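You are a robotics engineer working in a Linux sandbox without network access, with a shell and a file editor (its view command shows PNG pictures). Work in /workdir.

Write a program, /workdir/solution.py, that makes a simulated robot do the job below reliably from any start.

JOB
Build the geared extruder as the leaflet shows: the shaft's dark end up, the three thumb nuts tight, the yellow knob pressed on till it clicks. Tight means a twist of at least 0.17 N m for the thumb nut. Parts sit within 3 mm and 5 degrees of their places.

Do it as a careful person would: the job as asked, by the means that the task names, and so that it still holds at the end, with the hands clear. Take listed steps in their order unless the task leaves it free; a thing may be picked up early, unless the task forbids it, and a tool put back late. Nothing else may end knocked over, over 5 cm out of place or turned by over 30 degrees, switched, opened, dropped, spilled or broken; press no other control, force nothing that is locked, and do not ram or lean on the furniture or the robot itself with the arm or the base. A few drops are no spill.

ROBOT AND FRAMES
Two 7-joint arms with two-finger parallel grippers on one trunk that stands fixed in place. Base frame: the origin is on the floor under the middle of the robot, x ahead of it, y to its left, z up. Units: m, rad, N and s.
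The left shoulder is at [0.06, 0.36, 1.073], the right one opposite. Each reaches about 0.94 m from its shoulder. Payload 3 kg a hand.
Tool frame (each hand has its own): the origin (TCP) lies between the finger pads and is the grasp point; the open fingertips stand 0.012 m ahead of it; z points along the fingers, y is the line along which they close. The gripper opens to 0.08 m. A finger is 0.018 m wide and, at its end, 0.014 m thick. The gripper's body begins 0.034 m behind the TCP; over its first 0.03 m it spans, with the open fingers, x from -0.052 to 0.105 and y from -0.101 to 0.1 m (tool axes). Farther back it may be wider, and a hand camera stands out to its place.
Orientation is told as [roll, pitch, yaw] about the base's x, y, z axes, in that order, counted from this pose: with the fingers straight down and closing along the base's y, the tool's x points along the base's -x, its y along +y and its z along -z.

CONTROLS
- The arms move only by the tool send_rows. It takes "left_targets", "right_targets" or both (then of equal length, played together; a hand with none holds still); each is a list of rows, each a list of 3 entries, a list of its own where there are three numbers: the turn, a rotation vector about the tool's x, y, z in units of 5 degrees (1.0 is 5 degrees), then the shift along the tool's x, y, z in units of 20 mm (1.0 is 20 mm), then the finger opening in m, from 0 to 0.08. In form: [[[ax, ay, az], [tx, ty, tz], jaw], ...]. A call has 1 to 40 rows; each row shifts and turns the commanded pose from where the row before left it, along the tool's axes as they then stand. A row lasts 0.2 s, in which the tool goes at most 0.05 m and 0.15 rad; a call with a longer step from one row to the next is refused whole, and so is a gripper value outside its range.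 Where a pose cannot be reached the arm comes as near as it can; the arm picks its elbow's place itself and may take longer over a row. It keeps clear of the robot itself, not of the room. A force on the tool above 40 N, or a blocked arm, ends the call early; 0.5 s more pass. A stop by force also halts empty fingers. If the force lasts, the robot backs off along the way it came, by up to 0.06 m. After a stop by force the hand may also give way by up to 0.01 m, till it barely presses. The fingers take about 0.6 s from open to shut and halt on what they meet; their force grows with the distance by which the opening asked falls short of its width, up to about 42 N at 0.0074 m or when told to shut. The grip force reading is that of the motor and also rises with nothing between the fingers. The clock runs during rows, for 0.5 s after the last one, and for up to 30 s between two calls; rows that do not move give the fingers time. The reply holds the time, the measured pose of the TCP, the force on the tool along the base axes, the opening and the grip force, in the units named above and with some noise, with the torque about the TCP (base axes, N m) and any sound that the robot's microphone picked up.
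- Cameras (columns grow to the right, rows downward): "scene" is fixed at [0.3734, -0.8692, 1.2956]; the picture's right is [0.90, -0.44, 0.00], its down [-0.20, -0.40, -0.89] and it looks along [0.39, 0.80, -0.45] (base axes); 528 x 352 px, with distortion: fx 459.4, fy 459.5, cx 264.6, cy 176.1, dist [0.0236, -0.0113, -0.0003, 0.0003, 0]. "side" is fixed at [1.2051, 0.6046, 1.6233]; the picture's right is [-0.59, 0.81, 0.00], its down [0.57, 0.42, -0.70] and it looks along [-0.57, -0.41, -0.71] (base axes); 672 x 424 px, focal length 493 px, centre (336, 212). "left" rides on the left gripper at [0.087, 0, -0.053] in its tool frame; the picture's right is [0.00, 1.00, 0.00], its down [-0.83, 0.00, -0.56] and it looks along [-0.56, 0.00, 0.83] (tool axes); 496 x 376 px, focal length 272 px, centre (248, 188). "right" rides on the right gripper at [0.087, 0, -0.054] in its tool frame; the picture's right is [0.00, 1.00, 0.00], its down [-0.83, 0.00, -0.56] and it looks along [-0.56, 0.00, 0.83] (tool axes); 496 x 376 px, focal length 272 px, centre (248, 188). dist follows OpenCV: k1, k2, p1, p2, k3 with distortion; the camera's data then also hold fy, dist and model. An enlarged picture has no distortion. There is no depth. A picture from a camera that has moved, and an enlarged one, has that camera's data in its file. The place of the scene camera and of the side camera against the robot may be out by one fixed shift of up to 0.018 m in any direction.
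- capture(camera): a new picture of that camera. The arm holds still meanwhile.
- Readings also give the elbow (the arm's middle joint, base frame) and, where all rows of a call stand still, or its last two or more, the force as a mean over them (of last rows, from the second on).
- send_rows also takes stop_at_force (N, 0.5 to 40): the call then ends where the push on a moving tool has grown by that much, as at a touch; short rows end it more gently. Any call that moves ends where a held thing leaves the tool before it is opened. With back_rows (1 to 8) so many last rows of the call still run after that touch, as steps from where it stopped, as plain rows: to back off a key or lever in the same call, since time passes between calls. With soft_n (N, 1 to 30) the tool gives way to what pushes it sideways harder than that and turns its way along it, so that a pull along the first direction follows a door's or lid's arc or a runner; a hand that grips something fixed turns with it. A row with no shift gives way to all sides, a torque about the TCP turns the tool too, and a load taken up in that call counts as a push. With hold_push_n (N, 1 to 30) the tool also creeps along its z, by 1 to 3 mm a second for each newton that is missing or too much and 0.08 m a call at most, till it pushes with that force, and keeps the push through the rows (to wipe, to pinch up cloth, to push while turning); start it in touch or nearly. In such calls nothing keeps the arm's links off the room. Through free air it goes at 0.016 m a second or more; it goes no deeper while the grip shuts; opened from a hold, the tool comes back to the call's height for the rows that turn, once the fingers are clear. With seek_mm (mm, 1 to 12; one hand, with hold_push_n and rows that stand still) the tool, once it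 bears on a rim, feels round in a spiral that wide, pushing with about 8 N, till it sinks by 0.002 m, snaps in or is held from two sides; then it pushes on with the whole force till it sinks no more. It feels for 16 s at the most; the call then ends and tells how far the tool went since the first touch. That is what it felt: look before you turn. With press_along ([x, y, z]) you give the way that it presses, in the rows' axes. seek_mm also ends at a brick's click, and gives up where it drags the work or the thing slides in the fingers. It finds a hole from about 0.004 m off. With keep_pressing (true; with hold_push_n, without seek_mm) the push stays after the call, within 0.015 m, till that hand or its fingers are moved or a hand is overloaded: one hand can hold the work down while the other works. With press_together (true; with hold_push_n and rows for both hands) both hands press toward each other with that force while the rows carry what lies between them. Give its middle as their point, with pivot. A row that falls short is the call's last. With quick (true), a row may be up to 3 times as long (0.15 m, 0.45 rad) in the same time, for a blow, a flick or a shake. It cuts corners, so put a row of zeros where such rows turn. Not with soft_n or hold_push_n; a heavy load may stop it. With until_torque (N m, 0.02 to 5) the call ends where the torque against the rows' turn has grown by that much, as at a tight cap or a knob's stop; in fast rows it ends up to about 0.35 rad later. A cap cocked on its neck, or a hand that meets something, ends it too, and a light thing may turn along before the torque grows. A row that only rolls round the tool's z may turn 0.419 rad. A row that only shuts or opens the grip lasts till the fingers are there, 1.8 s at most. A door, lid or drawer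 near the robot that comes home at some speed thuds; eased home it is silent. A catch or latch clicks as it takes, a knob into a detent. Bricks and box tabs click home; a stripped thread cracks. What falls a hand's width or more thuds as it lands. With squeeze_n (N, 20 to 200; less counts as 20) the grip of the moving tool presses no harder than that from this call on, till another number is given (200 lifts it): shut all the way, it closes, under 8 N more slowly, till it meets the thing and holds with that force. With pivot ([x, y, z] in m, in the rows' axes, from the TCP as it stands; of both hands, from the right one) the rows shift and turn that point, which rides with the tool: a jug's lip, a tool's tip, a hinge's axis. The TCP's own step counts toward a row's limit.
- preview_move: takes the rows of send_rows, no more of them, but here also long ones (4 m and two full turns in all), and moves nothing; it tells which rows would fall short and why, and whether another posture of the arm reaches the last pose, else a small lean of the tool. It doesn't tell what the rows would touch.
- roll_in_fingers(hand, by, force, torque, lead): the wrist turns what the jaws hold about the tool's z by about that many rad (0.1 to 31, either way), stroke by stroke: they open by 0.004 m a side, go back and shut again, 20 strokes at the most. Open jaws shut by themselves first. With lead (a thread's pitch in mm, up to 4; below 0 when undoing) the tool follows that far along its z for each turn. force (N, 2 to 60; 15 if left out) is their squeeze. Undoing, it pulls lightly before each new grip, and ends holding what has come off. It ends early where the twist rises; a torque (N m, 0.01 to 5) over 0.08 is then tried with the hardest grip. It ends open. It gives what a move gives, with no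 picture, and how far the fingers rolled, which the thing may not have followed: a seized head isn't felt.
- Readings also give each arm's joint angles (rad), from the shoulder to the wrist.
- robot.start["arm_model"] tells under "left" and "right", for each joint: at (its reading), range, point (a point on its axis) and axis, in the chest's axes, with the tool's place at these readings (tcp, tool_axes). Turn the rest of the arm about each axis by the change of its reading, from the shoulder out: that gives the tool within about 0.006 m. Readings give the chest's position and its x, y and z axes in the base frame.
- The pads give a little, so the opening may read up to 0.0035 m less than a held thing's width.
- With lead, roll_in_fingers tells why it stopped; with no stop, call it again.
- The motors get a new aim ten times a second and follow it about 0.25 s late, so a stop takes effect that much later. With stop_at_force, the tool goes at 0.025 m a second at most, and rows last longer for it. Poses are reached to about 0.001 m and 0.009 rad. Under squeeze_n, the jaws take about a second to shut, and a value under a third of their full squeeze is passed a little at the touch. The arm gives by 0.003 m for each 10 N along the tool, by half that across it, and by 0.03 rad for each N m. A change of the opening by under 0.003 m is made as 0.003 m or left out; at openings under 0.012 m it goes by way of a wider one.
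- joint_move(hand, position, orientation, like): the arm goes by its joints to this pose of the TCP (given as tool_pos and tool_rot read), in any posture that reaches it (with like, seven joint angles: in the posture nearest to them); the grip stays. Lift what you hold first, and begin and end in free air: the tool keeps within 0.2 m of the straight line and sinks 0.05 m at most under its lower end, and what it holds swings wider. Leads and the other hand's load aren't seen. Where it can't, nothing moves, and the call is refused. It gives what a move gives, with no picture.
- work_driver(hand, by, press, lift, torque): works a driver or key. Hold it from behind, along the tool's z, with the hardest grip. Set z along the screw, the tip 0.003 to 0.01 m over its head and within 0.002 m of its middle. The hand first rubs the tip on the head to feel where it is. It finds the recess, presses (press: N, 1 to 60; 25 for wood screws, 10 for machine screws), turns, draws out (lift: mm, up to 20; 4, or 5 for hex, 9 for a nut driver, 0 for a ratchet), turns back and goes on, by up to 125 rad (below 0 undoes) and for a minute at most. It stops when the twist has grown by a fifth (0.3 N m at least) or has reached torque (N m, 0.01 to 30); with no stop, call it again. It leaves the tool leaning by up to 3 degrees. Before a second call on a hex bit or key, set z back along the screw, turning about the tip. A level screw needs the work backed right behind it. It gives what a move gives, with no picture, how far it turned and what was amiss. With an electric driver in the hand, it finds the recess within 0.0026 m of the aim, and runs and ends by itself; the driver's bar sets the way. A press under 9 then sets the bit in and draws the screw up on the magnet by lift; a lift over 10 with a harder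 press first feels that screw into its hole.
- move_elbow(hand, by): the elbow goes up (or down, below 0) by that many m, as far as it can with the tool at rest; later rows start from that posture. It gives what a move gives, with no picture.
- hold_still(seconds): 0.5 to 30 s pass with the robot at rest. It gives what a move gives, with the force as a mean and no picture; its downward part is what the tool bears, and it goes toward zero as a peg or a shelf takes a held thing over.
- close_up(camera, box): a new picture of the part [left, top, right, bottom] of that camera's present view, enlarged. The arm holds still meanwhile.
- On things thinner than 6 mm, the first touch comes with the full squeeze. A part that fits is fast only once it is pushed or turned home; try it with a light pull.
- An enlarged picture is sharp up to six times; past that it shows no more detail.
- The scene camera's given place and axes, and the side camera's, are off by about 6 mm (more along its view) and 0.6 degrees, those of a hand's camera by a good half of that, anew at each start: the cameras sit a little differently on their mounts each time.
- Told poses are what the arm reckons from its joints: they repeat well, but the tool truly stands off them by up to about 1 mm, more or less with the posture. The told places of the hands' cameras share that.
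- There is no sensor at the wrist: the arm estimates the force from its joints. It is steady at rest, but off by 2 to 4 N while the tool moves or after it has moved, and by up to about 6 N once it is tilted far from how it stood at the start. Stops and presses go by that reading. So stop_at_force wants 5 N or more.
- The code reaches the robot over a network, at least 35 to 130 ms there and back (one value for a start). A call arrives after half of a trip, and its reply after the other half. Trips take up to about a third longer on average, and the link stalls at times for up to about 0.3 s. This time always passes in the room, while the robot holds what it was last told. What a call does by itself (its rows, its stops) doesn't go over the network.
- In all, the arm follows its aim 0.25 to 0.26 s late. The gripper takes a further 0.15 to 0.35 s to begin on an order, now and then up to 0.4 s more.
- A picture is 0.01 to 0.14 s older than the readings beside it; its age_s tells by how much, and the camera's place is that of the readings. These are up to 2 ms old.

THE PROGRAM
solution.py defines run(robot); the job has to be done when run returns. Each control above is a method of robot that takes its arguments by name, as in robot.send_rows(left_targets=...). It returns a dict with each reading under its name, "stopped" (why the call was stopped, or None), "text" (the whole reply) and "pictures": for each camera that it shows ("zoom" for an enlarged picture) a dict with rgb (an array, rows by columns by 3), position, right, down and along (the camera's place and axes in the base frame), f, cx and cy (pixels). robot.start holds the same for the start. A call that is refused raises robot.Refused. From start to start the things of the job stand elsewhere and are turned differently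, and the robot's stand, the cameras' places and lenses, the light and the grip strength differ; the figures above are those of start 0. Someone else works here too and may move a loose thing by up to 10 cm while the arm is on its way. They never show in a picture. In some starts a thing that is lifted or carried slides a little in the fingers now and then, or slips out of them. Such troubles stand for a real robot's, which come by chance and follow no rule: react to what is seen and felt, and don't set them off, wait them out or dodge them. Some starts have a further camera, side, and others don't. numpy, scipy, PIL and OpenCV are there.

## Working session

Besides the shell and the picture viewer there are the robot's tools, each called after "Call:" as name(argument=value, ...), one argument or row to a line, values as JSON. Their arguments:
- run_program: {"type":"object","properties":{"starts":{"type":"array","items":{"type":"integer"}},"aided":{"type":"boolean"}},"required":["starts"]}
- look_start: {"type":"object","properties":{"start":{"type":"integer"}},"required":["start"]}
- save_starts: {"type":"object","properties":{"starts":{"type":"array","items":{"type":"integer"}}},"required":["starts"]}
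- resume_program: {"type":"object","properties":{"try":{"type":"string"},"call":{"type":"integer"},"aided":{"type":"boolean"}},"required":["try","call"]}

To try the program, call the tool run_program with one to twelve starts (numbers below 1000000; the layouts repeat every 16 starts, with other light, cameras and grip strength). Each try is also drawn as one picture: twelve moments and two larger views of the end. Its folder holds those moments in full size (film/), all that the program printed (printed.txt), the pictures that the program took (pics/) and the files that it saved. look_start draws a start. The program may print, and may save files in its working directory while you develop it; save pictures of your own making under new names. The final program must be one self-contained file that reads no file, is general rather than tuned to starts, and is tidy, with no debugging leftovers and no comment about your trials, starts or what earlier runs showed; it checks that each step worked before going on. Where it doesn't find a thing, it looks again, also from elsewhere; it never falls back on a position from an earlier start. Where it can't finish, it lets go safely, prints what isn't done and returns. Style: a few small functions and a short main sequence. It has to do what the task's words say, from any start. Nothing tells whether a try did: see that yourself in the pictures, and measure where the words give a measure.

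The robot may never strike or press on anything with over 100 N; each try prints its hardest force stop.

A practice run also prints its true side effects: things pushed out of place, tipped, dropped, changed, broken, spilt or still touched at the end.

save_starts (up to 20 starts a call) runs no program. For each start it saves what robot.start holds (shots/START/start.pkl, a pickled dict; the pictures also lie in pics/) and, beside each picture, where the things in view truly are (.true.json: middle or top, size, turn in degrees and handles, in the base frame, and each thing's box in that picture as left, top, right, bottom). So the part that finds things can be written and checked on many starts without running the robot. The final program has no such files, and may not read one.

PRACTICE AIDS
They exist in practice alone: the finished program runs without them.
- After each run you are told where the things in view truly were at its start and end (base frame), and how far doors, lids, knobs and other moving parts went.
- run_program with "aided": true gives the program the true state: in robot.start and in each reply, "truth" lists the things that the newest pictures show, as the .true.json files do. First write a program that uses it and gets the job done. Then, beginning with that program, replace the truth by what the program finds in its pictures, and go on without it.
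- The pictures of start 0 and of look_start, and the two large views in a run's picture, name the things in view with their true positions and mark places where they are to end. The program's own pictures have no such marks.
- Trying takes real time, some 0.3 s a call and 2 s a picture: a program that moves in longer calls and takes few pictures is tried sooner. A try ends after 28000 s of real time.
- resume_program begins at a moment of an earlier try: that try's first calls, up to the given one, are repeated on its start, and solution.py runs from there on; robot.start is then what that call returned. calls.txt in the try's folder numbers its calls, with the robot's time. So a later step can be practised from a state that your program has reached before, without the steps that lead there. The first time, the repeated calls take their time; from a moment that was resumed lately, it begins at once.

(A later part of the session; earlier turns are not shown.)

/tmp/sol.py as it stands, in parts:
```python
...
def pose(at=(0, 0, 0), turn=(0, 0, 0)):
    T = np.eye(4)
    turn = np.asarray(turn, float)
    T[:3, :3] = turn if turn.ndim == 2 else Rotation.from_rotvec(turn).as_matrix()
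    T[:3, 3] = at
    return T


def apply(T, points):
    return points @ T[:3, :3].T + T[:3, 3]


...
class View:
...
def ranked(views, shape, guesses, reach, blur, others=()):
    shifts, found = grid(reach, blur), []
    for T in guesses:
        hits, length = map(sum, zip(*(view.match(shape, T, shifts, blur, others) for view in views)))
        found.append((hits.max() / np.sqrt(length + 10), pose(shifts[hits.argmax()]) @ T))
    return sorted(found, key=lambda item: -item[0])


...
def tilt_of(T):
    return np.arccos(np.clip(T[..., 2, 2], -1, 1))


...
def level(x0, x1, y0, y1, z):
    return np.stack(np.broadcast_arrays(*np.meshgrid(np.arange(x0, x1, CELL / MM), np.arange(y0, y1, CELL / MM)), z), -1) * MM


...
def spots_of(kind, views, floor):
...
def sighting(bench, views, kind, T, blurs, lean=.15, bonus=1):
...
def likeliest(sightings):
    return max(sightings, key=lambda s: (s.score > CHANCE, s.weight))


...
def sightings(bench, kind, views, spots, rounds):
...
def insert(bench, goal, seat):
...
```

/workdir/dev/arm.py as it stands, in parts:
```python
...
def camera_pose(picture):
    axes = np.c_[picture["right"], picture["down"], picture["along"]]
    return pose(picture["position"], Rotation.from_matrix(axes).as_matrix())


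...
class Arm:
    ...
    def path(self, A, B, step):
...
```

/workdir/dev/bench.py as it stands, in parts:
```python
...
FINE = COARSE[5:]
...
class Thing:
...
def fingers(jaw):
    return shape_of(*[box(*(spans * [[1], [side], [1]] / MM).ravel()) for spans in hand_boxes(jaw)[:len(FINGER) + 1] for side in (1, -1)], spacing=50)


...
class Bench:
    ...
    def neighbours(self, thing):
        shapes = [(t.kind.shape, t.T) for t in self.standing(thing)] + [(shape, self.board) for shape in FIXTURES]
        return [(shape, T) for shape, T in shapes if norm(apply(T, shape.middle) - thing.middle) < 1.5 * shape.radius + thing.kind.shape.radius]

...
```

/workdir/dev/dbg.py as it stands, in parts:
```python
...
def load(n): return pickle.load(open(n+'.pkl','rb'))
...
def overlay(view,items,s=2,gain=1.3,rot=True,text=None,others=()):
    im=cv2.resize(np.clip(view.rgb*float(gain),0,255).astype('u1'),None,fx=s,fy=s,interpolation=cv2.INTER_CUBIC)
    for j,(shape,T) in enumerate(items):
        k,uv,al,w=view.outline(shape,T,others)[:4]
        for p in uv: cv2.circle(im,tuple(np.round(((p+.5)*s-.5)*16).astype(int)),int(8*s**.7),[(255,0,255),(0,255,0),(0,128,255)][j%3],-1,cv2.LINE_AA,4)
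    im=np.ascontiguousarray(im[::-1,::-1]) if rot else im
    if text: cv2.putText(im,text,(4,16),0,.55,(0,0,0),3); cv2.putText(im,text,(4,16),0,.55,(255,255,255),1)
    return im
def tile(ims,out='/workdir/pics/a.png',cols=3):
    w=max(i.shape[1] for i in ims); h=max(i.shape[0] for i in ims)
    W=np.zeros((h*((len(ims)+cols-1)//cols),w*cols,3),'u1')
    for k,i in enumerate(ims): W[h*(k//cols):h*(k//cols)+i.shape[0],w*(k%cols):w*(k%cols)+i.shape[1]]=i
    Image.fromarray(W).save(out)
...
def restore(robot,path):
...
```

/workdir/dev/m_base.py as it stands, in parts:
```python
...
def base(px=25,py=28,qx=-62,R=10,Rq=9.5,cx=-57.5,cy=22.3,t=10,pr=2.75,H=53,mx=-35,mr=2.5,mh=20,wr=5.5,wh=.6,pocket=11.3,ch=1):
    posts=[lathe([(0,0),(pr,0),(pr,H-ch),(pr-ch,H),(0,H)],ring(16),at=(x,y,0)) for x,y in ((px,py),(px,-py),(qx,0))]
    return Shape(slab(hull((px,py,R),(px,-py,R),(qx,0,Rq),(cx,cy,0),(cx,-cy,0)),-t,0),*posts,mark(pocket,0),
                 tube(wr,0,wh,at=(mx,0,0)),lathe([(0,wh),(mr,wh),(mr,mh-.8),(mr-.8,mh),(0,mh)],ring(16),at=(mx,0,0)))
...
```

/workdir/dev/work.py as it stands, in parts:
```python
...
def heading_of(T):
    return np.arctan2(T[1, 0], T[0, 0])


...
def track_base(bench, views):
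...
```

Call:
run_program(
  starts=[82,85,86,90,91,93,95,97,99,108,103,104],
)

```text
start 82: the program ran to its end; ended at 1416 s after 781 calls; force stops 3, the hardest at 44 N; side effects: none; picture: runs/040_start82/film.png
truly, at the start (base frame, m): sealed bearing middle [0.745, 0.025, 0.758], turned -90.0 degrees; sealed bearing middle [0.745, 0.085, 0.758], turned -90.0 degrees; sealed bearing middle [0.745, 0.145, 0.758], turned -90.0 degrees; drive shaft middle [0.745, 0.205, 0.78], turned -90.0 degrees; large gear middle [0.819, 0.072, 0.76], turned 116.0 degrees; pinion middle [0.702, 0.139, 0.758], turned -37.0 degrees; brass drive roller middle [0.655, 0.21, 0.746], turned -24.0 degrees; nylon sleeve middle [0.855, 0.195, 0.759], turned -90.0 degrees; idler bridge middle [0.681, -0.28, 0.756], turned -99.0 degrees; long spacer middle [0.7, -0.246, 0.767], turned -114.0 degrees; bearing cover middle [0.835, -0.324, 0.763], turned -90.0 degrees; thumb nut middle [0.85, -0.49, 0.747], turned -2.0 degrees; thumb nut middle [0.731, -0.496, 0.747], turned -137.0 degrees; thumb nut middle [0.895, -0.414, 0.756], turned 14.0 degrees; feed knob middle [0.764, -0.335, 0.757], turned -15.0 degrees; extruder base middle [0.795, -0.096, 0.8], turned -90.0 degrees
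truly, at the end (base frame, m): sealed bearing middle [0.797, -0.116, 0.795], turned -67.0 degrees; sealed bearing middle [0.797, -0.136, 0.82], turned -167.0 degrees; sealed bearing middle [0.797, -0.116, 0.841], turned -61.0 degrees; drive shaft middle [0.797, -0.116, 0.823], turned -1.0 degrees; large gear middle [0.797, -0.117, 0.807], turned 124.0 degrees; pinion middle [0.798, -0.082, 0.808], turned 8.0 degrees; brass drive roller middle [0.797, -0.117, 0.82], turned -37.0 degrees; nylon sleeve middle [0.797, -0.117, 0.83], turned -63.0 degrees; idler bridge middle [0.797, -0.133, 0.816], turned -91.0 degrees; long spacer middle [0.798, -0.054, 0.816], turned -142.0 degrees; bearing cover middle [0.798, -0.098, 0.839], turned -91.0 degrees; thumb nut middle [0.798, -0.054, 0.851], turned 25.0 degrees; thumb nut middle [0.769, -0.14, 0.851], turned 172.0 degrees; thumb nut middle [0.825, -0.141, 0.851], turned -16.0 degrees; feed knob middle [0.797, -0.116, 0.855], turned 134.0 degrees

start 85: the program ran to its end; ended at 1818 s after 984 calls; force stops 3, the hardest at 43 N; side effects: none; picture: runs/040_start85/film.png
truly, at the start (base frame, m): sealed bearing middle [0.745, 0.125, 0.758], turned -90.0 degrees; sealed bearing middle [0.745, 0.185, 0.758], turned -90.0 degrees; sealed bearing middle [0.745, 0.245, 0.758], turned -90.0 degrees; drive shaft middle [0.745, 0.305, 0.78], turned -90.0 degrees; large gear middle [0.82, 0.21, 0.763], turned -90.0 degrees; pinion middle [0.661, -0.081, 0.749], turned -96.0 degrees; brass drive roller middle [0.631, 0.354, 0.746], turned 149.0 degrees; nylon sleeve middle [0.855, 0.295, 0.759], turned -90.0 degrees; idler bridge middle [0.694, 0.009, 0.756], turned -84.0 degrees; long spacer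 middle [0.792, -0.123, 0.767], turned -28.0 degrees; bearing cover middle [0.835, -0.224, 0.763], turned -90.0 degrees; thumb nut middle [0.895, -0.365, 0.749], turned 153.0 degrees; thumb nut middle [0.706, -0.276, 0.756], turned -5.0 degrees; thumb nut middle [0.773, -0.399, 0.747], turned 153.0 degrees; feed knob middle [0.75, -0.223, 0.757], turned -177.0 degrees; extruder base middle [0.795, 0.004, 0.8], turned -90.0 degrees
truly, at the end (base frame, m): sealed bearing middle [0.795, -0.017, 0.796], turned -52.0 degrees; sealed bearing middle [0.795, -0.036, 0.82], turned -158.0 degrees; sealed bearing middle [0.795, -0.016, 0.841], turned 52.0 degrees; drive shaft middle [0.795, -0.016, 0.823], turned 179.0 degrees; large gear middle [0.795, -0.016, 0.807], turned -112.0 degrees; pinion middle [0.796, 0.019, 0.808], turned 5.0 degrees; brass drive roller middle [0.795, -0.016, 0.821], turned 8.0 degrees; nylon sleeve middle [0.795, -0.016, 0.83], turned -143.0 degrees; idler bridge middle [0.795, -0.033, 0.816], turned -91.0 degrees; long spacer middle [0.796, 0.045, 0.816], turned -47.0 degrees; bearing cover middle [0.795, 0.002, 0.839], turned -91.0 degrees; thumb nut middle [0.767, -0.04, 0.851], turned 83.0 degrees; thumb nut middle [0.823, -0.041, 0.851], turned -124.0 degrees; thumb nut middle [0.796, 0.045, 0.851], turned 55.0 degrees; feed knob middle [0.795, -0.016, 0.855], turned 89.0 degrees

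start 86: the program ran to its end; ended at 756 s after 444 calls; force stops 0; side effects: none; picture: runs/040_start86/film.png
truly, at the start (base frame, m): sealed bearing middle [0.745, 0.125, 0.758], turned -90.0 degrees; sealed bearing middle [0.745, 0.185, 0.758], turned -90.0 degrees; sealed bearing middle [0.745, 0.245, 0.758], turned -90.0 degrees; drive shaft middle [0.745, 0.305, 0.78], turned -90.0 degrees; large gear middle [0.85, 0.241, 0.757], turned -172.0 degrees; pinion middle [0.698, 0.111, 0.758], turned 34.0 degrees; brass drive roller middle [0.756, 0.278, 0.754], turned -79.0 degrees; nylon sleeve middle [0.855, 0.295, 0.759], turned -90.0 degrees; idler bridge middle [0.669, 0.023, 0.754], turned 19.0 degrees; long spacer middle [0.662, -0.197, 0.746], turned 97.0 degrees; bearing cover middle [0.835, -0.224, 0.763], turned -90.0 degrees; thumb nut middle [0.682, -0.293, 0.751], turned 64.0 degrees; thumb nut middle [0.765, -0.297, 0.756], turned 87.0 degrees; thumb nut middle [0.743, -0.362, 0.751], turned 55.0 degrees; feed knob middle [0.697, -0.176, 0.757], turned -156.0 degrees; extruder base middle [0.795, 0.004, 0.8], turned -90.0 degrees
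truly, at the end (base frame, m): sealed bearing middle [0.795, -0.015, 0.795], turned -44.0 degrees; sealed bearing middle [0.745, 0.185, 0.758], turned -90.0 degrees; sealed bearing middle [0.745, 0.245, 0.758], turned -90.0 degrees; drive shaft middle [0.795, -0.014, 0.823], turned 178.0 degrees; large gear middle [0.795, -0.015, 0.807], turned 168.0 degrees; pinion middle [0.795, 0.019, 0.808], turned -58.0 degrees; brass drive roller middle [0.795, -0.014, 0.82], turned 6.0 degrees; nylon sleeve middle [0.795, -0.014, 0.83], turned -141.0 degrees; idler bridge middle [0.796, -0.021, 0.84], turned -89.0 degrees; long spacer middle [0.795, 0.047, 0.816], turned 171.0 degrees; bearing cover middle [0.835, -0.224, 0.763], turned -90.0 degrees; thumb nut middle [0.682, -0.293, 0.751], turned 64.0 degrees; thumb nut middle [0.765, -0.297, 0.756], turned 87.0 degrees; thumb nut middle [0.743, -0.362, 0.751], turned 55.0 degrees; feed knob middle [0.697, -0.176, 0.757], turned -156.0 degrees

start 90: the program ran to its end; ended at 1848 s after 1017 calls; force stops 4, the hardest at 43 N; side effects: none; picture: runs/040_start90/film.png
truly, at the start (base frame, m): sealed bearing middle [0.745, 0.075, 0.758], turned -90.0 degrees; sealed bearing middle [0.745, 0.135, 0.758], turned -90.0 degrees; sealed bearing middle [0.745, 0.195, 0.758], turned -90.0 degrees; drive shaft middle [0.745, 0.255, 0.78], turned -90.0 degrees; large gear middle [0.695, -0.046, 0.757], turned 84.0 degrees; pinion middle [0.8, 0.142, 0.758], turned 72.0 degrees; brass drive roller middle [0.706, 0.258, 0.754], turned -112.0 degrees; nylon sleeve middle [0.855, 0.245, 0.759], turned -90.0 degrees; idler bridge middle [0.692, -0.164, 0.767], turned -8.0 degrees; long spacer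 middle [0.774, -0.243, 0.767], turned 71.0 degrees; bearing cover middle [0.835, -0.274, 0.763], turned -90.0 degrees; thumb nut middle [0.793, -0.437, 0.747], turned -127.0 degrees; thumb nut middle [0.866, -0.413, 0.749], turned -102.0 degrees; thumb nut middle [0.725, -0.356, 0.756], turned 118.0 degrees; feed knob middle [0.77, -0.302, 0.757], turned -93.0 degrees
truly, at the end (base frame, m): sealed bearing middle [0.795, -0.064, 0.795], turned -8.0 degrees; sealed bearing middle [0.795, -0.083, 0.821], turned -87.0 degrees; sealed bearing middle [0.795, -0.064, 0.841], turned -160.0 degrees; drive shaft middle [0.795, -0.064, 0.823], turned 20.0 degrees; large gear middle [0.795, -0.064, 0.807], turned 65.0 degrees; pinion middle [0.795, -0.029, 0.808], turned -26.0 degrees; brass drive roller middle [0.795, -0.064, 0.82], turned 67.0 degrees; nylon sleeve middle [0.795, -0.064, 0.83], turned -59.0 degrees; idler bridge middle [0.795, -0.081, 0.816], turned -90.0 degrees; long spacer middle [0.796, -0.002, 0.816], turned 26.0 degrees; bearing cover middle [0.795, -0.045, 0.839], turned -90.0 degrees; thumb nut middle [0.795, -0.002, 0.851], turned -154.0 degrees; thumb nut middle [0.767, -0.088, 0.851], turned -5.0 degrees; thumb nut middle [0.823, -0.088, 0.851], turned -5.0 degrees; feed knob middle [0.795, -0.064, 0.855], turned 134.0 degrees

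start 91: the program ran to its end; ended at 1645 s after 893 calls; force stops 3, the hardest at 46 N; side effects: none; picture: runs/040_start91/film.png
truly, at the start (base frame, m): sealed bearing middle [0.745, 0.075, 0.758], turned -90.0 degrees; sealed bearing middle [0.745, 0.135, 0.758], turned -90.0 degrees; sealed bearing middle [0.745, 0.195, 0.758], turned -90.0 degrees; drive shaft middle [0.745, 0.255, 0.78], turned -90.0 degrees; large gear middle [0.846, 0.088, 0.757], turned -67.0 degrees; pinion middle [0.66, -0.092, 0.749], turned -52.0 degrees; brass drive roller middle [0.792, 0.205, 0.754], turned -109.0 degrees; nylon sleeve middle [0.855, 0.245, 0.759], turned -90.0 degrees; idler bridge middle [0.676, -0.017, 0.756], turned 86.0 degrees; long spacer middle [0.696, -0.307, 0.767], turned 68.0 degrees; bearing cover middle [0.835, -0.274, 0.763], turned -90.0 degrees; thumb nut middle [0.793, -0.443, 0.747], turned -132.0 degrees; thumb nut middle [0.695, -0.361, 0.756], turned -63.0 degrees; thumb nut middle [0.746, -0.367, 0.756], turned 81.0 degrees; feed knob middle [0.741, -0.289, 0.757], turned 64.0 degrees; extruder base middle [0.795, -0.046, 0.8], turned -90.0 degrees
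truly, at the end (base frame, m): sealed bearing middle [0.794, -0.065, 0.795], turned 18.0 degrees; sealed bearing middle [0.794, -0.084, 0.82], turned 94.0 degrees; sealed bearing middle [0.794, -0.065, 0.841], turned 7.0 degrees; drive shaft middle [0.794, -0.065, 0.823], turned -29.0 degrees; large gear middle [0.794, -0.064, 0.807], turned -89.0 degrees; pinion middle [0.795, -0.03, 0.808], turned -63.0 degrees; brass drive roller middle [0.794, -0.064, 0.82], turned -69.0 degrees; nylon sleeve middle [0.794, -0.065, 0.83], turned -82.0 degrees; idler bridge middle [0.794, -0.081, 0.816], turned -91.0 degrees; long spacer middle [0.795, -0.003, 0.816], turned 29.0 degrees; bearing cover middle [0.794, -0.046, 0.839], turned -91.0 degrees; thumb nut middle [0.795, -0.003, 0.851], turned 171.0 degrees; thumb nut middle [0.766, -0.089, 0.851], turned -95.0 degrees; thumb nut middle [0.822, -0.089, 0.851], turned 22.0 degrees; feed knob middle [0.794, -0.065, 0.855], turned -46.0 degrees

start 93: the program ran to its end; ended at 1153 s after 589 calls; force stops 1, the hardest at 41 N; side effects: none; picture: runs/040_start93/film.png
truly, at the start (base frame, m): sealed bearing middle [0.745, 0.175, 0.758], turned -90.0 degrees; sealed bearing middle [0.745, 0.235, 0.758], turned -90.0 degrees; sealed bearing middle [0.745, 0.295, 0.758], turned -90.0 degrees; drive shaft middle [0.745, 0.355, 0.78], turned -90.0 degrees; large gear middle [0.825, 0.22, 0.757], turned -166.0 degrees; pinion middle [0.658, 0.04, 0.749], turned -114.0 degrees; brass drive roller middle [0.656, 0.308, 0.746], turned -36.0 degrees; nylon sleeve middle [0.855, 0.345, 0.759], turned -90.0 degrees; idler bridge middle [0.698, -0.033, 0.767], turned -170.0 degrees; long spacer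 middle [0.701, -0.149, 0.767], turned -69.0 degrees; bearing cover middle [0.835, -0.174, 0.763], turned -90.0 degrees; thumb nut middle [0.923, -0.318, 0.75], turned 11.0 degrees; thumb nut middle [0.763, -0.258, 0.756], turned -160.0 degrees; thumb nut middle [0.929, -0.255, 0.749], turned -30.0 degrees; feed knob middle [0.704, -0.21, 0.757], turned 12.0 degrees; extruder base middle [0.795, 0.054, 0.8], turned -90.0 degrees
truly, at the end (base frame, m): sealed bearing middle [0.795, 0.035, 0.795], turned -60.0 degrees; sealed bearing middle [0.745, 0.235, 0.758], turned -90.0 degrees; sealed bearing middle [0.745, 0.295, 0.758], turned -90.0 degrees; drive shaft middle [0.795, 0.035, 0.823], turned 167.0 degrees; large gear middle [0.795, 0.035, 0.807], turned -125.0 degrees; pinion middle [0.794, 0.07, 0.808], turned -171.0 degrees; brass drive roller middle [0.795, 0.035, 0.821], turned 115.0 degrees; nylon sleeve middle [0.796, 0.035, 0.83], turned -53.0 degrees; idler bridge middle [0.815, 0.039, 0.814], turned -17.0 degrees; long spacer middle [0.795, 0.096, 0.816], turned -104.0 degrees; bearing cover middle [0.835, -0.174, 0.763], turned -90.0 degrees; thumb nut middle [0.923, -0.318, 0.75], turned 11.0 degrees; thumb nut middle [0.763, -0.258, 0.756], turned -160.0 degrees; thumb nut middle [0.929, -0.255, 0.749], turned -30.0 degrees; feed knob middle [0.704, -0.21, 0.757], turned 12.0 degrees

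start 95: the program ran to its end; ended at 1861 s after 1087 calls; force stops 4, the hardest at 43 N; side effects: none; picture: runs/040_start95/film.png
truly, at the start (base frame, m): sealed bearing middle [0.745, 0.025, 0.758], turned -90.0 degrees; sealed bearing middle [0.745, 0.085, 0.758], turned -90.0 degrees; sealed bearing middle [0.745, 0.145, 0.758], turned -90.0 degrees; drive shaft middle [0.745, 0.205, 0.78], turned -90.0 degrees; large gear middle [0.691, -0.114, 0.757], turned -29.0 degrees; pinion middle [0.694, 0.008, 0.758], turned -115.0 degrees; brass drive roller middle [0.759, 0.313, 0.746], turned 65.0 degrees; nylon sleeve middle [0.855, 0.195, 0.759], turned -90.0 degrees; idler bridge middle [0.698, -0.338, 0.767], turned 10.0 degrees; long spacer middle [0.67, -0.215, 0.746], turned 94.0 degrees; bearing cover middle [0.835, -0.324, 0.763], turned -90.0 degrees; thumb nut middle [0.795, -0.447, 0.756], turned 178.0 degrees; thumb nut middle [0.703, -0.464, 0.749], turned 85.0 degrees; thumb nut middle [0.656, -0.441, 0.747], turned -114.0 degrees; feed knob middle [0.754, -0.282, 0.758], turned 55.0 degrees; extruder base middle [0.795, -0.096, 0.8], turned -90.0 degrees
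truly, at the end (base frame, m): sealed bearing middle [0.796, -0.113, 0.795], turned -61.0 degrees; sealed bearing middle [0.796, -0.133, 0.82], turned -166.0 degrees; sealed bearing middle [0.796, -0.114, 0.841], turned -61.0 degrees; drive shaft middle [0.796, -0.114, 0.823], turned -46.0 degrees; large gear middle [0.796, -0.113, 0.807], turned 54.0 degrees; pinion middle [0.796, -0.078, 0.808], turned 168.0 degrees; brass drive roller middle [0.796, -0.113, 0.82], turned 148.0 degrees; nylon sleeve middle [0.796, -0.113, 0.83], turned -62.0 degrees; idler bridge middle [0.795, -0.13, 0.816], turned -91.0 degrees; long spacer middle [0.796, -0.051, 0.816], turned -94.0 degrees; bearing cover middle [0.796, -0.095, 0.839], turned -91.0 degrees; thumb nut middle [0.823, -0.138, 0.851], turned 173.0 degrees; thumb nut middle [0.796, -0.051, 0.851], turned 22.0 degrees; thumb nut middle [0.767, -0.137, 0.851], turned 146.0 degrees; feed knob middle [0.796, -0.114, 0.855], turned 44.0 degrees

start 97: the program ran to its end; ended at 1548 s after 800 calls; force stops 3, the hardest at 43 N; side effects: none; picture: runs/040_start97/film.png
truly, at the start (base frame, m): sealed bearing middle [0.745, 0.025, 0.758], turned -90.0 degrees; sealed bearing middle [0.745, 0.085, 0.758], turned -90.0 degrees; sealed bearing middle [0.745, 0.145, 0.758], turned -90.0 degrees; drive shaft middle [0.745, 0.205, 0.78], turned -90.0 degrees; large gear middle [0.845, 0.13, 0.76], turned -141.0 degrees; pinion middle [0.715, -0.016, 0.758], turned -158.0 degrees; brass drive roller middle [0.658, 0.186, 0.746], turned 81.0 degrees; nylon sleeve middle [0.855, 0.195, 0.759], turned -90.0 degrees; idler bridge middle [0.668, -0.242, 0.752], turned 0.0 degrees; long spacer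 middle [0.704, -0.071, 0.767], turned 148.0 degrees; bearing cover middle [0.835, -0.324, 0.763], turned -90.0 degrees; thumb nut middle [0.747, -0.5, 0.747], turned -145.0 degrees; thumb nut middle [0.918, -0.392, 0.756], turned -128.0 degrees; thumb nut middle [0.656, -0.392, 0.747], turned -95.0 degrees; feed knob middle [0.693, -0.142, 0.757], turned -79.0 degrees; extruder base middle [0.795, -0.096, 0.8], turned -90.0 degrees
truly, at the end (base frame, m): sealed bearing middle [0.795, -0.114, 0.795], turned -61.0 degrees; sealed bearing middle [0.795, -0.133, 0.82], turned -172.0 degrees; sealed bearing middle [0.795, -0.114, 0.841], turned 72.0 degrees; drive shaft middle [0.795, -0.114, 0.823], turned -53.0 degrees; large gear middle [0.795, -0.114, 0.807], turned 145.0 degrees; pinion middle [0.796, -0.079, 0.808], turned -91.0 degrees; brass drive roller middle [0.795, -0.114, 0.82], turned 56.0 degrees; nylon sleeve middle [0.795, -0.114, 0.83], turned -79.0 degrees; idler bridge middle [0.795, -0.13, 0.816], turned -91.0 degrees; long spacer middle [0.796, -0.052, 0.816], turned -146.0 degrees; bearing cover middle [0.795, -0.095, 0.839], turned -91.0 degrees; thumb nut middle [0.796, -0.052, 0.851], turned 149.0 degrees; thumb nut middle [0.823, -0.138, 0.851], turned -121.0 degrees; thumb nut middle [0.767, -0.138, 0.851], turned 134.0 degrees; feed knob middle [0.795, -0.114, 0.855], turned -46.0 degrees

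start 99: the program ran to its end; ended at 1634 s after 915 calls; force stops 3, the hardest at 43 N; side effects: none; picture: runs/040_start99/film.png
truly, at the start (base frame, m): sealed bearing middle [0.745, 0.225, 0.758], turned -90.0 degrees; sealed bearing middle [0.745, 0.285, 0.758], turned -90.0 degrees; sealed bearing middle [0.745, 0.345, 0.758], turned -90.0 degrees; drive shaft middle [0.745, 0.405, 0.78], turned -90.0 degrees; large gear middle [0.841, 0.268, 0.757], turned -105.0 degrees; pinion middle [0.81, 0.207, 0.758], turned -94.0 degrees; brass drive roller middle [0.693, 0.402, 0.754], turned 39.0 degrees; nylon sleeve middle [0.855, 0.395, 0.759], turned -90.0 degrees; idler bridge middle [0.687, -0.023, 0.756], turned -53.0 degrees; long spacer middle [0.704, 0.08, 0.767], turned -12.0 degrees; bearing cover middle [0.835, -0.124, 0.763], turned -90.0 degrees; thumb nut middle [0.676, -0.302, 0.747], turned 175.0 degrees; thumb nut middle [0.743, -0.292, 0.747], turned 70.0 degrees; thumb nut middle [0.862, -0.247, 0.756], turned -176.0 degrees; feed knob middle [0.709, -0.121, 0.757], turned -71.0 degrees; extruder base middle [0.795, 0.104, 0.8], turned -90.0 degrees
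truly, at the end (base frame, m): sealed bearing middle [0.794, 0.086, 0.795], turned -97.0 degrees; sealed bearing middle [0.794, 0.066, 0.82], turned 165.0 degrees; sealed bearing middle [0.794, 0.086, 0.841], turned -125.0 degrees; drive shaft middle [0.794, 0.086, 0.823], turned -161.0 degrees; large gear middle [0.794, 0.086, 0.807], turned -102.0 degrees; pinion middle [0.795, 0.12, 0.808], turned -92.0 degrees; brass drive roller middle [0.794, 0.086, 0.82], turned -62.0 degrees; nylon sleeve middle [0.794, 0.086, 0.83], turned -165.0 degrees; idler bridge middle [0.794, 0.069, 0.816], turned -91.0 degrees; long spacer middle [0.795, 0.148, 0.816], turned -77.0 degrees; bearing cover middle [0.794, 0.104, 0.839], turned -91.0 degrees; thumb nut middle [0.795, 0.148, 0.851], turned 174.0 degrees; thumb nut middle [0.766, 0.062, 0.851], turned -155.0 degrees; thumb nut middle [0.822, 0.061, 0.851], turned -36.0 degrees; feed knob middle [0.794, 0.086, 0.855], turned -1.0 degrees

start 108: the program ran to its end; ended at 1694 s after 953 calls; force stops 2, the hardest at 43 N; side effects: none; picture: runs/040_start108/film.png
truly, at the start (base frame, m): sealed bearing middle [0.745, 0.125, 0.758], turned -90.0 degrees; sealed bearing middle [0.745, 0.185, 0.758], turned -90.0 degrees; sealed bearing middle [0.745, 0.245, 0.758], turned -90.0 degrees; drive shaft middle [0.745, 0.305, 0.78], turned -90.0 degrees; large gear middle [0.696, 0.004, 0.757], turned -76.0 degrees; pinion middle [0.663, 0.157, 0.749], turned 86.0 degrees; brass drive roller middle [0.8, 0.331, 0.754], turned -120.0 degrees; nylon sleeve middle [0.855, 0.295, 0.759], turned -90.0 degrees; idler bridge middle [0.74, -0.244, 0.767], turned 93.0 degrees; long spacer middle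 [0.825, -0.127, 0.767], turned -108.0 degrees; bearing cover middle [0.835, -0.224, 0.763], turned -90.0 degrees; thumb nut middle [0.845, -0.393, 0.747], turned 61.0 degrees; thumb nut middle [0.668, -0.293, 0.747], turned -149.0 degrees; thumb nut middle [0.91, -0.28, 0.756], turned 51.0 degrees; feed knob middle [0.712, -0.149, 0.757], turned 75.0 degrees; extruder base middle [0.795, 0.004, 0.8], turned -90.0 degrees
truly, at the end (base frame, m): sealed bearing middle [0.796, -0.019, 0.796], turned -38.0 degrees; sealed bearing middle [0.795, -0.039, 0.82], turned -122.0 degrees; sealed bearing middle [0.796, -0.019, 0.841], turned 34.0 degrees; drive shaft middle [0.796, -0.019, 0.823], turned 169.0 degrees; large gear middle [0.796, -0.019, 0.807], turned -82.0 degrees; pinion middle [0.796, 0.016, 0.808], turned 47.0 degrees; brass drive roller middle [0.796, -0.019, 0.821], turned 149.0 degrees; nylon sleeve middle [0.796, -0.019, 0.83], turned -134.0 degrees; idler bridge middle [0.795, -0.036, 0.816], turned -91.0 degrees; long spacer middle [0.797, 0.042, 0.816], turned -104.0 degrees; bearing cover middle [0.796, -0.001, 0.839], turned -91.0 degrees; thumb nut middle [0.797, 0.043, 0.851], turned 114.0 degrees; thumb nut middle [0.767, -0.043, 0.851], turned 54.0 degrees; thumb nut middle [0.823, -0.044, 0.851], turned 55.0 degrees; feed knob middle [0.796, -0.019, 0.855], turned -1.0 degrees

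start 103: the program ran to its end; ended at 1872 s after 1034 calls; force stops 4, the hardest at 51 N; side effects: none; picture: runs/040_start103/film.png
truly, at the start (base frame, m): sealed bearing middle [0.745, 0.125, 0.758], turned -90.0 degrees; sealed bearing middle [0.745, 0.185, 0.758], turned -90.0 degrees; sealed bearing middle [0.745, 0.245, 0.758], turned -90.0 degrees; drive shaft middle [0.745, 0.305, 0.78], turned -90.0 degrees; large gear middle [0.82, 0.21, 0.763], turned -90.0 degrees; pinion middle [0.702, -0.047, 0.758], turned 72.0 degrees; brass drive roller middle [0.658, 0.276, 0.746], turned -65.0 degrees; nylon sleeve middle [0.855, 0.295, 0.759], turned -90.0 degrees; idler bridge middle [0.699, -0.248, 0.767], turned -6.0 degrees; long spacer middle [0.718, 0.089, 0.767], turned -95.0 degrees; bearing cover middle [0.835, -0.224, 0.763], turned -90.0 degrees; thumb nut middle [0.914, -0.315, 0.756], turned -174.0 degrees; thumb nut middle [0.709, -0.35, 0.756], turned -168.0 degrees; thumb nut middle [0.662, -0.396, 0.747], turned 5.0 degrees; feed knob middle [0.795, -0.134, 0.757], turned 124.0 degrees
truly, at the end (base frame, m): sealed bearing middle [0.795, -0.016, 0.795], turned -45.0 degrees; sealed bearing middle [0.795, -0.036, 0.821], turned -99.0 degrees; sealed bearing middle [0.795, -0.017, 0.841], turned 119.0 degrees; drive shaft middle [0.795, -0.016, 0.823], turned 95.0 degrees; large gear middle [0.795, -0.016, 0.807], turned -143.0 degrees; pinion middle [0.795, 0.018, 0.808], turned 10.0 degrees; brass drive roller middle [0.795, -0.017, 0.82], turned 134.0 degrees; nylon sleeve middle [0.795, -0.017, 0.83], turned -169.0 degrees; idler bridge middle [0.795, -0.033, 0.816], turned -90.0 degrees; long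 spacer middle [0.796, 0.045, 0.816], turned -170.0 degrees; bearing cover middle [0.795, 0.002, 0.839], turned -90.0 degrees; thumb nut middle [0.823, -0.041, 0.851], turned -148.0 degrees; thumb nut middle [0.767, -0.04, 0.851], turned 124.0 degrees; thumb nut middle [0.796, 0.046, 0.851], turned -118.0 degrees; feed knob middle [0.795, -0.017, 0.855], turned 89.0 degrees

start 104: the program ran to its end; ended at 1393 s after 779 calls; force stops 1, the hardest at 42 N; side effects: none; picture: runs/040_start104/film.png
truly, at the start (base frame, m): sealed bearing middle [0.745, 0.025, 0.758], turned -90.0 degrees; sealed bearing middle [0.745, 0.085, 0.758], turned -90.0 degrees; sealed bearing middle [0.745, 0.145, 0.758], turned -90.0 degrees; drive shaft middle [0.745, 0.205, 0.78], turned -90.0 degrees; large gear middle [0.82, 0.11, 0.763], turned -90.0 degrees; pinion middle [0.765, -0.013, 0.758], turned -134.0 degrees; brass drive roller middle [0.661, 0.215, 0.745], turned 50.0 degrees; nylon sleeve middle [0.855, 0.195, 0.759], turned -90.0 degrees; idler bridge middle [0.785, -0.22, 0.767], turned -90.0 degrees; long spacer middle [0.724, -0.062, 0.767], turned -96.0 degrees; bearing cover middle [0.835, -0.324, 0.763], turned -90.0 degrees; thumb nut middle [0.781, -0.49, 0.747], turned 74.0 degrees; thumb nut middle [0.693, -0.382, 0.756], turned -107.0 degrees; thumb nut middle [0.653, -0.434, 0.747], turned -63.0 degrees; feed knob middle [0.699, -0.335, 0.757], turned -25.0 degrees
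truly, at the end (base frame, m): sealed bearing middle [0.795, -0.115, 0.795], turned -151.0 degrees; sealed bearing middle [0.794, -0.134, 0.821], turned -166.0 degrees; sealed bearing middle [0.795, -0.115, 0.841], turned 177.0 degrees; drive shaft middle [0.795, -0.115, 0.823], turned -53.0 degrees; large gear middle [0.795, -0.115, 0.807], turned -176.0 degrees; pinion middle [0.796, -0.08, 0.808], turned -53.0 degrees; brass drive roller middle [0.795, -0.115, 0.82], turned 9.0 degrees; nylon sleeve middle [0.795, -0.115, 0.83], turned -81.0 degrees; idler bridge middle [0.794, -0.131, 0.816], turned -91.0 degrees; long spacer middle [0.796, -0.053, 0.816], turned -38.0 degrees; bearing cover middle [0.795, -0.096, 0.839], turned -91.0 degrees; thumb nut middle [0.796, -0.053, 0.851], turned -27.0 degrees; thumb nut middle [0.823, -0.139, 0.851], turned 151.0 degrees; thumb nut middle [0.767, -0.138, 0.851], turned 35.0 degrees; feed knob middle [0.795, -0.115, 0.855], turned 44.0 degrees
```

```bash
cd /workdir; grep "^The \|FAILED\|heard: .*\(thud\|crack\)\|twisted\|at its end\|would meet" runs/040*/log.txt | sed 's/runs.040_start//; s/.log.txt//; s/; the commanded.*//; s/hand out of reach, approached as far as the arm can//' | cut -c1-150; dev/lg 040_start86 "checkpoint 7 " | head -50
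```

```text
103:The bearing: it is not in its place.
103:The bearing: it has turned in the fingers.
103:The bearing: the fingers cannot get round it.
108:The pinion: it is not in the fingers.
85:The pinion: it does not come to stand upright.
86:The idler bridge: the base is not where it was.
86:The idler bridge: the base is not where it was.
86:The idler bridge: the base is not where it was.
86:The idler bridge: the base is not where it was.
86:The idler bridge: the base is not where it was.
86:The idler bridge: the base is not where it was.
86:The idler bridge: the base is not where it was.
86:The idler bridge: the base is not where it was.
86:FAILED Traceback (most recent call last):
90:    [call 268 says: heard: thud]
90:The pinion: stopped in row 8 (left hand): the held thing left the tool
90:The bearing: stopped in row 21 (left hand): the held thing left the tool
90:The cover: stopped in row 4 (right hand): the held thing left the tool
90:The cover: it does not come to stand upright.
91:The bearing: it has turned in the fingers.
93:The pinion: it does not come to stand upright.
93:The pinion: it does not come to stand upright.
93:The idler bridge: stopped in row 8 (left hand): the held thing left the tool
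93:FAILED Traceback (most recent call last):
95:    [call 251 says: heard: thud]
95:The pinion: stopped in row 32 (right hand): the held thing left the tool
95:The brass roller: stopped in row 6 (left hand): the held thing left the tool
95:The brass roller: it is not in the fingers.
95:The brass roller: it does not come to stand upright.
95:The cover: stopped in row 7 (right hand): the held thing left the tool
99:The thumb nut: it has turned in the fingers.
99:The thumb nut: it does not come to stand upright.
== checkpoint 7 call 364 t 637
idler bridge direct right cost 5.1 g 0.7 tilt 74>0 lean 12>62 w70 tcp [5.9 0. 25.4] z 0.0 closing 90 post [0.6, -0.12, 0.42, 0.35] [0.68, 1.29, 1.1, 1
 f073_bridge score 0.61 moved [1.94 0.8 -1.11] tilt 74.5
 f075_bridge score 0.18 moved [0.23 0.64 0.21] tilt 1.9
 in hand [0.48 0.23 0.46] [0.24 -1.91 -0.41]
 lined 3 [-0.2 0. 0.8] [-0. 0.4 0.1] F [0.2, -0.3, 0.3] w 0.0687 g30 c384
 slid [0.3 2.9 24.8] [-0. -0. -0.] F [0.5, 1.8, 3.5] w 0.0687 g30 c385
 feel [0.4 -0.3 -0.4] [0.2 -0.1 -0.2] F [2.4, 3.6, 7.2] w 0.0687 g30 c386
 feel [0.5 0.2 -0.5] [0.2 0.1 0.5] F [-0.9, 1.7, 7.4] w 0.0687 g30 c387
 feel [-0.6 -0.9 0. ] [-0.1 -0.1 0.4] F [2.5, 2.2, 4.8] w 0.0687 g29 c388
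 feel [-1.1 -0.5 -0.4] [-0.2 -0.2 -0.8] F [-1.2, 1.8, 6.5] w 0.0687 g30 c389
 feel [2.8 -0.9 -0.2] [0.2 0.1 0.4] F [2.6, -0.4, 4.3] w 0.0687 g29 c390
 feel [-0.9 0.4 0. ] [-0.3 -0.1 0.2] F [1.7, -3.7, 5.4] w 0.0687 g30 c391
 feel [-2.4 -0.6 -0.7] [0.3 0.1 -0.9] F [1.1, -0.2, 4.9] w 0.0687 g29 c392
 f076_base score 0.41 moved [-0.08 -0.54 -0.13] tilt 0.2
 f077_base score 0.36 moved [-0.03 -0.44 -0.49] tilt 0.3
The idler bridge: the base is not where it was.
 [call 404 says: left (row 4: the arm is stretched; short by 0.01 m and 0.0 rad)]
 f078_base score 0.39 moved [-0.48 -0.54 0.06] tilt 0.2
 f079_base score 0.39 moved [-0.55 -0.56 0.07] tilt 0.2
The idler bridge: the base is not where it was.
 [call 410 says: left (row 4: the arm is stretched; short by 0.02 m and 0.0 rad)]
 f080_base score 0.39 moved [-0.81 -0.9 0.02] tilt 0.1
 f081_base score 0.39 moved [-1.04 -0.86 0.31] tilt 0.0
The idler bridge: the base is not where it was.
 [call 416 says: left (row 4: the arm is stretched; short by 0.011 m and 0.0 rad)]
 f082_base score 0.38 moved [-0.77 -0.36 0.05] tilt 0.2
 f083_base score 0.38 moved [-0.55 -0.32 -0.41] tilt 0.6
The idler bridge: the base is not where it was.
 [call 422 says: left (row 4: the arm is stretched; short by 0.021 m and 0.0 rad)]
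 f084_base score 0.39 moved [-1.19 -0.84 0.04] tilt 0.0
 f085_base score 0.39 moved [-1.29 -0.81 0.13] tilt 0.1
The idler bridge: the base is not where it was.
 [call 428 says: left (row 4: the arm is stretched; short by 0.011 m and 0.0 rad)]
 f086_base score 0.38 moved [-0.68 -0.64 -0.01] tilt 0.2
 f087_base score 0.37 moved [-0.56 -0.63 -0.22] tilt 0.4
The idler bridge: the base is not where it was.
 [call 434 says: left (row 4: the arm is stretched; short by 0.021 m and 0.0 rad)]
 f088_base score 0.40 moved [-1.06 -0.82 0.08] tilt 0.0
 f089_base score 0.40 moved [-1.24 -0.78 0.26] tilt 0.1
The idler bridge: the base is not where it was.
 [call 440 says: left (row 4: the arm is stretched; short by 0.011 m and 0.0 rad)]
 f090_base score 0.39 moved [-0.58 -0.47 0.03] tilt 0.3
 f091_base score 0.36 moved [-0.92 -0.5 0.39] tilt 0.1
The idler bridge: the base is not where it was.
FAILED Traceback (most recent call last):
 File "/workdir/dev/dbg.py", line 125, in drive
 W.mount(b,W.STEPS[k],tries); checkpoint(b,robot,k+1); print('wall',time.strftime('%X'))
 ~~~~~~~^^^^^^^^^^^^^^^^^^^^
 File "/workdir/dev/work.py", line 531, in mount
```

```bash
cd /workdir; dev/lg 040_start93 "checkpoint 7 " | head -40
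```

```text
== checkpoint 7 call 468 t 832
idler bridge direct left cost 2.7 g 1.2 tilt 0>0 lean 12>12 w70 tcp [-2.6 0. 35.6] z 0.0 closing 90 post [0.7, -0.14, 1.19, -2.51] [0.71, -0.22, 1.07,
 f084_bridge score 0.68 moved [0.37 0.09 -1.14] tilt 0.1
 [call 479 stopped: stopped in row 8 (left hand): the held thing left the tool]
The idler bridge: stopped in row 8 (left hand): the held thing left the tool; the commanded pose is now the measured one.
 v086_bridge score 0.00 weight -0 at [788.3 34.1 771.5] tilt 4.3 low 12.5
 [call 505 says: left (row 4: the arm is stretched; short by 0.011 m and 0.0 rad)]
FAILED Traceback (most recent call last):
 File "/workdir/dev/dbg.py", line 125, in drive
 W.mount(b,W.STEPS[k],tries); checkpoint(b,robot,k+1); print('wall',time.strftime('%X'))
 ~~~~~~~^^^^^^^^^^^^^^^^^^^^
 File "/workdir/dev/work.py", line 531, in mount
 raise Trouble("the %s %s" % (seat.kind.name, "could not be mounted" if thing else "is not in sight"))
bench.Trouble: the idler bridge is not in sight

09:24:40 890.40368268
```

```bash
cd /workdir; ls runs/040_start93/film runs/040_start93/pics | tail -22; ls runs/040_start93/*.pkl | tail -8; python3 - <<'E'
import sys; sys.path.insert(0,'dev')
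from dbg import *
import glob
o=lambda p:np.array(Image.open(p).convert('RGB'))
a=o('runs/040_start86/f078_base.jpg'); b=np.hstack([o('runs/040_start86/f075_bridge.jpg'),o('runs/040_start86/f076_base.jpg')])
P=sorted(glob.glob('runs/040_start93/pics/*.png'))[-3:]
c=np.hstack([o(p)[::-1,::-1] for p in P]); print(a.shape,b.shape,c.shape)
tile([a,b,c],cols=1)
E
```

```text
620_zoom.json
620_zoom.png
621_zoom.json
621_zoom.png
623_zoom.json
623_zoom.png
624_zoom.json
624_zoom.png
626_zoom.json
626_zoom.png
627_zoom.json
627_zoom.png
629_zoom.json
629_zoom.png
630_zoom.json
630_zoom.png
633_zoom.json
633_zoom.png
636_zoom.json
636_zoom.png
638_zoom.json
638_zoom.png
runs/040_start93/v055_pinion.pkl
runs/040_start93/v057_pinion.pkl
runs/040_start93/v059_pinion.pkl
runs/040_start93/v061_pinion.pkl
runs/040_start93/v086_bridge.pkl
runs/040_start93/v087_scan.pkl
runs/040_start93/v088_scan.pkl
runs/040_start93/v089_scan.pkl
(376, 1488, 3) (376, 1488, 3) (376, 1488, 3)
```

View /workdir/pics/a.png

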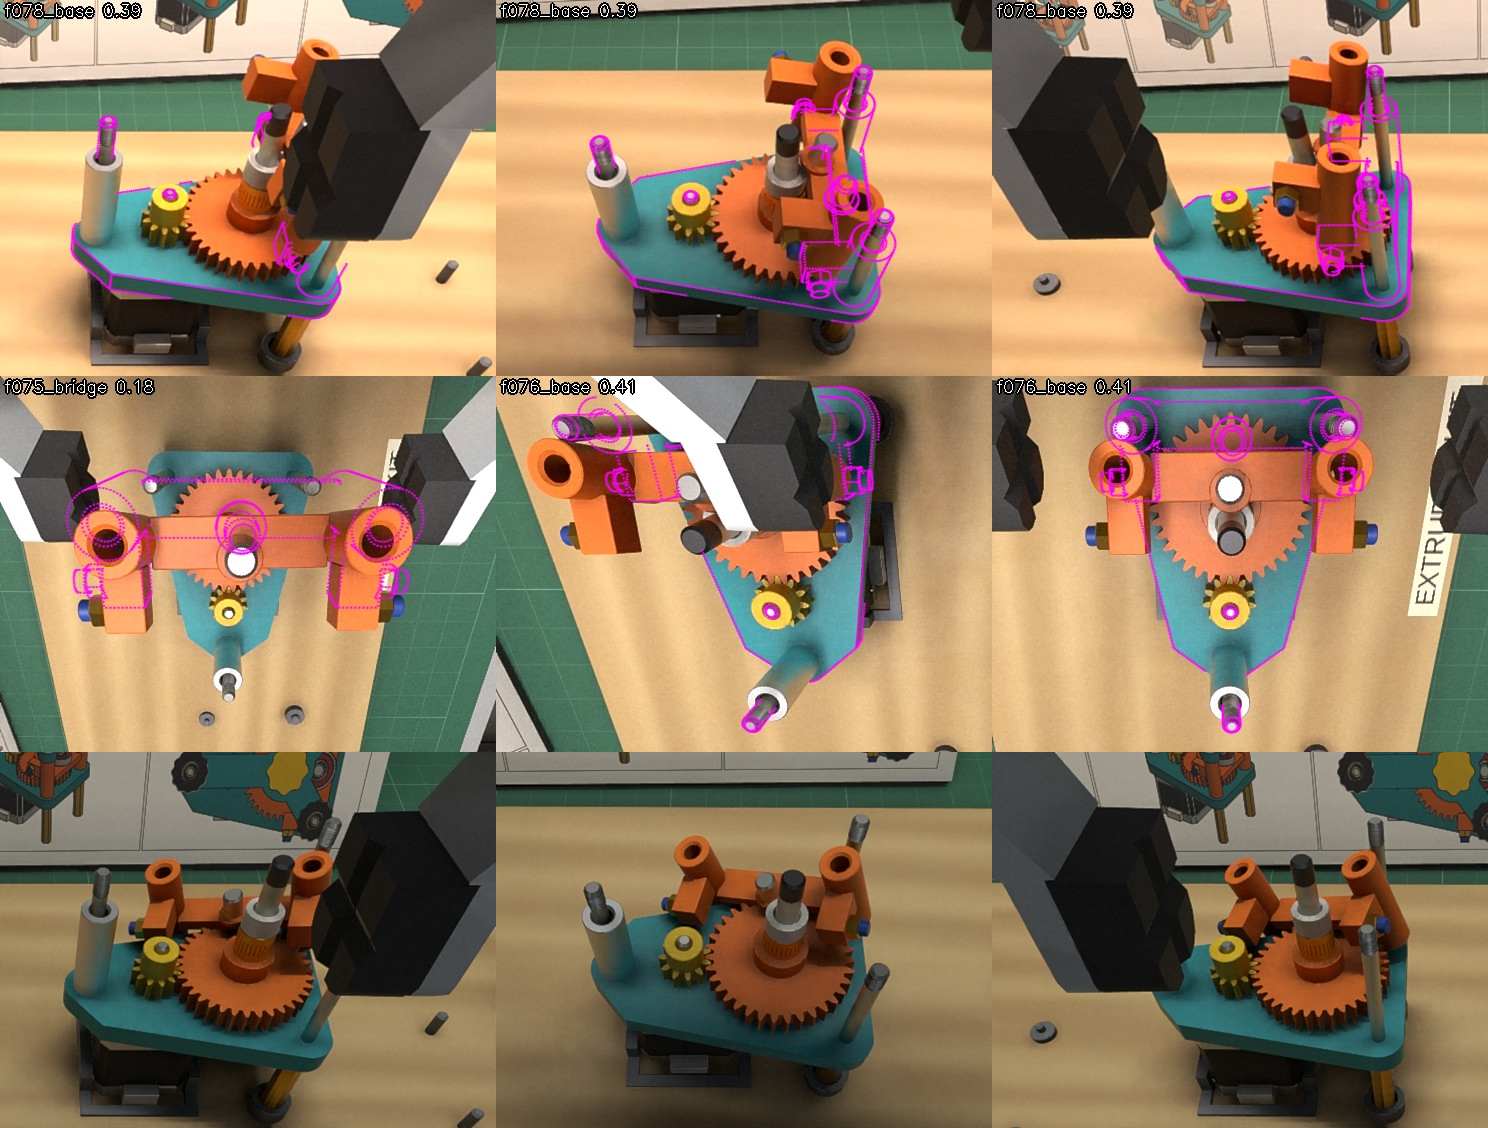

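```bash
cd /workdir/dev; cat > off.py <<'E'
from dbg import *
import json,glob,time
import bench as B_, sight as S_, work as W_
B_.trace=S_.trace=W_.trace=S_.keep_views=lambda *a:None
from work import *
np.set_printoptions(precision=2,suppress=True,linewidth=190)
K={k.name:k for k in KINDS}
class Fake:
    start={}; Refused=Exception
def state(run,ck): return restore(Fake(),'/workdir/runs/%s/ck_%s.pkl'%(run,ck))[1]
def picview(b,run,n,arm,jaw=.08):
    p='/workdir/runs/%s/pics/%03d_zoom'%(run,n); c=json.load(open(p+'.json')); c['rgb']=np.array(Image.open(p+'.png').convert('RGB'))
    v=View(c,camera_pose(c)@arm.trim); v.tool=camera_pose(c)@inv(arm.mount); v.blockers=[(fingers(jaw),v.tool)]; return v
def desc(kind,T): return '%s tilt %.0f yaw %.0f'%(apply(T,kind.shape.middle)/MM,np.degrees(tilt_of(T)),np.degrees(heading_of(T)))
E
cat ../runs/040_start93/pics/638_zoom.json | head -c 600; echo; cat > t_asm.py <<'E'
from off import *
run='040_start93'; b=state(run,7); views=[picview(b,run,n,b.arms[0]) for n in (633,636,638)]
b.things=[t for t in b.things if t.kind is not IDLER]; track_base(b,views)
G=[pose((.815,.039,.814),np.radians(y)*Z)@pose(turn=np.radians(p)*Y)@pose(turn=np.radians(r)*X)@pose(-IDLER.shape.middle) for y in (-23,-17,-11) for p in range(-20,41,6) for r in (-8,0,8)]
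oth=b.neighbours(Thing(IDLER,G[0]))
R=ranked(views,IDLER.shape,G,(.004,)*3,1*MM,oth)
S=[sighting(b,views,IDLER,T,FINE) for _,T in R[:4]]
for s in S: print(s.weight,s.score,desc(IDLER,s.T),np.degrees(Rotation.from_matrix(s.T[:3,:3]).as_euler('xyz')))
tile([overlay(v,[(IDLER.shape,likeliest(S).T)],s=1,gain=2,others=oth) for v in views])
S_.views_round=lambda *a:views
t=time.time()
floors = [spots_of(IDLER, views, apply(b.base.T, level(-85, 50, -55, 55, z))) for z in (5, 25, 45)]
for s in sightings(b, IDLER, views, [*chain(*zip(*floors))], 1): print('%.0f %.2f'%s[:2],desc(IDLER,s.T))
print(time.time()-t)
E
python3 t_asm.py
```

```text
{"position": [0.582, -0.0155, 1.0131], "right": [-0.0001, 1.0, -0.0013], "down": [0.8968, 0.0007, 0.4424], "along": [0.4424, -0.001, -0.8968], "f": 682.5, "cx": 55.1, "cy": -82.5, "age_s": 0.039}
75.83746710627398 0.501792936093369 [814.93  38.33 812.04] tilt 17 yaw -16 [-15.27  -7.2  -15.98]
52.97878945573019 0.45512525123947767 [815.36  38.31 811.43] tilt 16 yaw -15 [-14.19  -7.41 -15.44]
190.73774176614216 0.7326579468684833 [814.21  38.4  813.  ] tilt 18 yaw -17 [-16.92  -7.05 -16.86]
-14.420758323510453 0.3198736173498188 [814.99  38.4  809.35] tilt 16 yaw -17 [-10.35 -11.82 -17.03]
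-0 0.00 [746.9   55.97 814.68] tilt 0 yaw -31
-0 0.00 [834.81 -14.78 859.41] tilt 45 yaw -179
-0 0.00 [738.81  74.74 835.83] tilt 107 yaw -45
-3 0.00 [740.18  58.84 851.53] tilt 0 yaw 180
-7 0.00 [836.97  53.36 816.69] tilt 140 yaw -158
-25 0.01 [784.65  38.68 856.06] tilt 145 yaw 0
44.19261980056763
```

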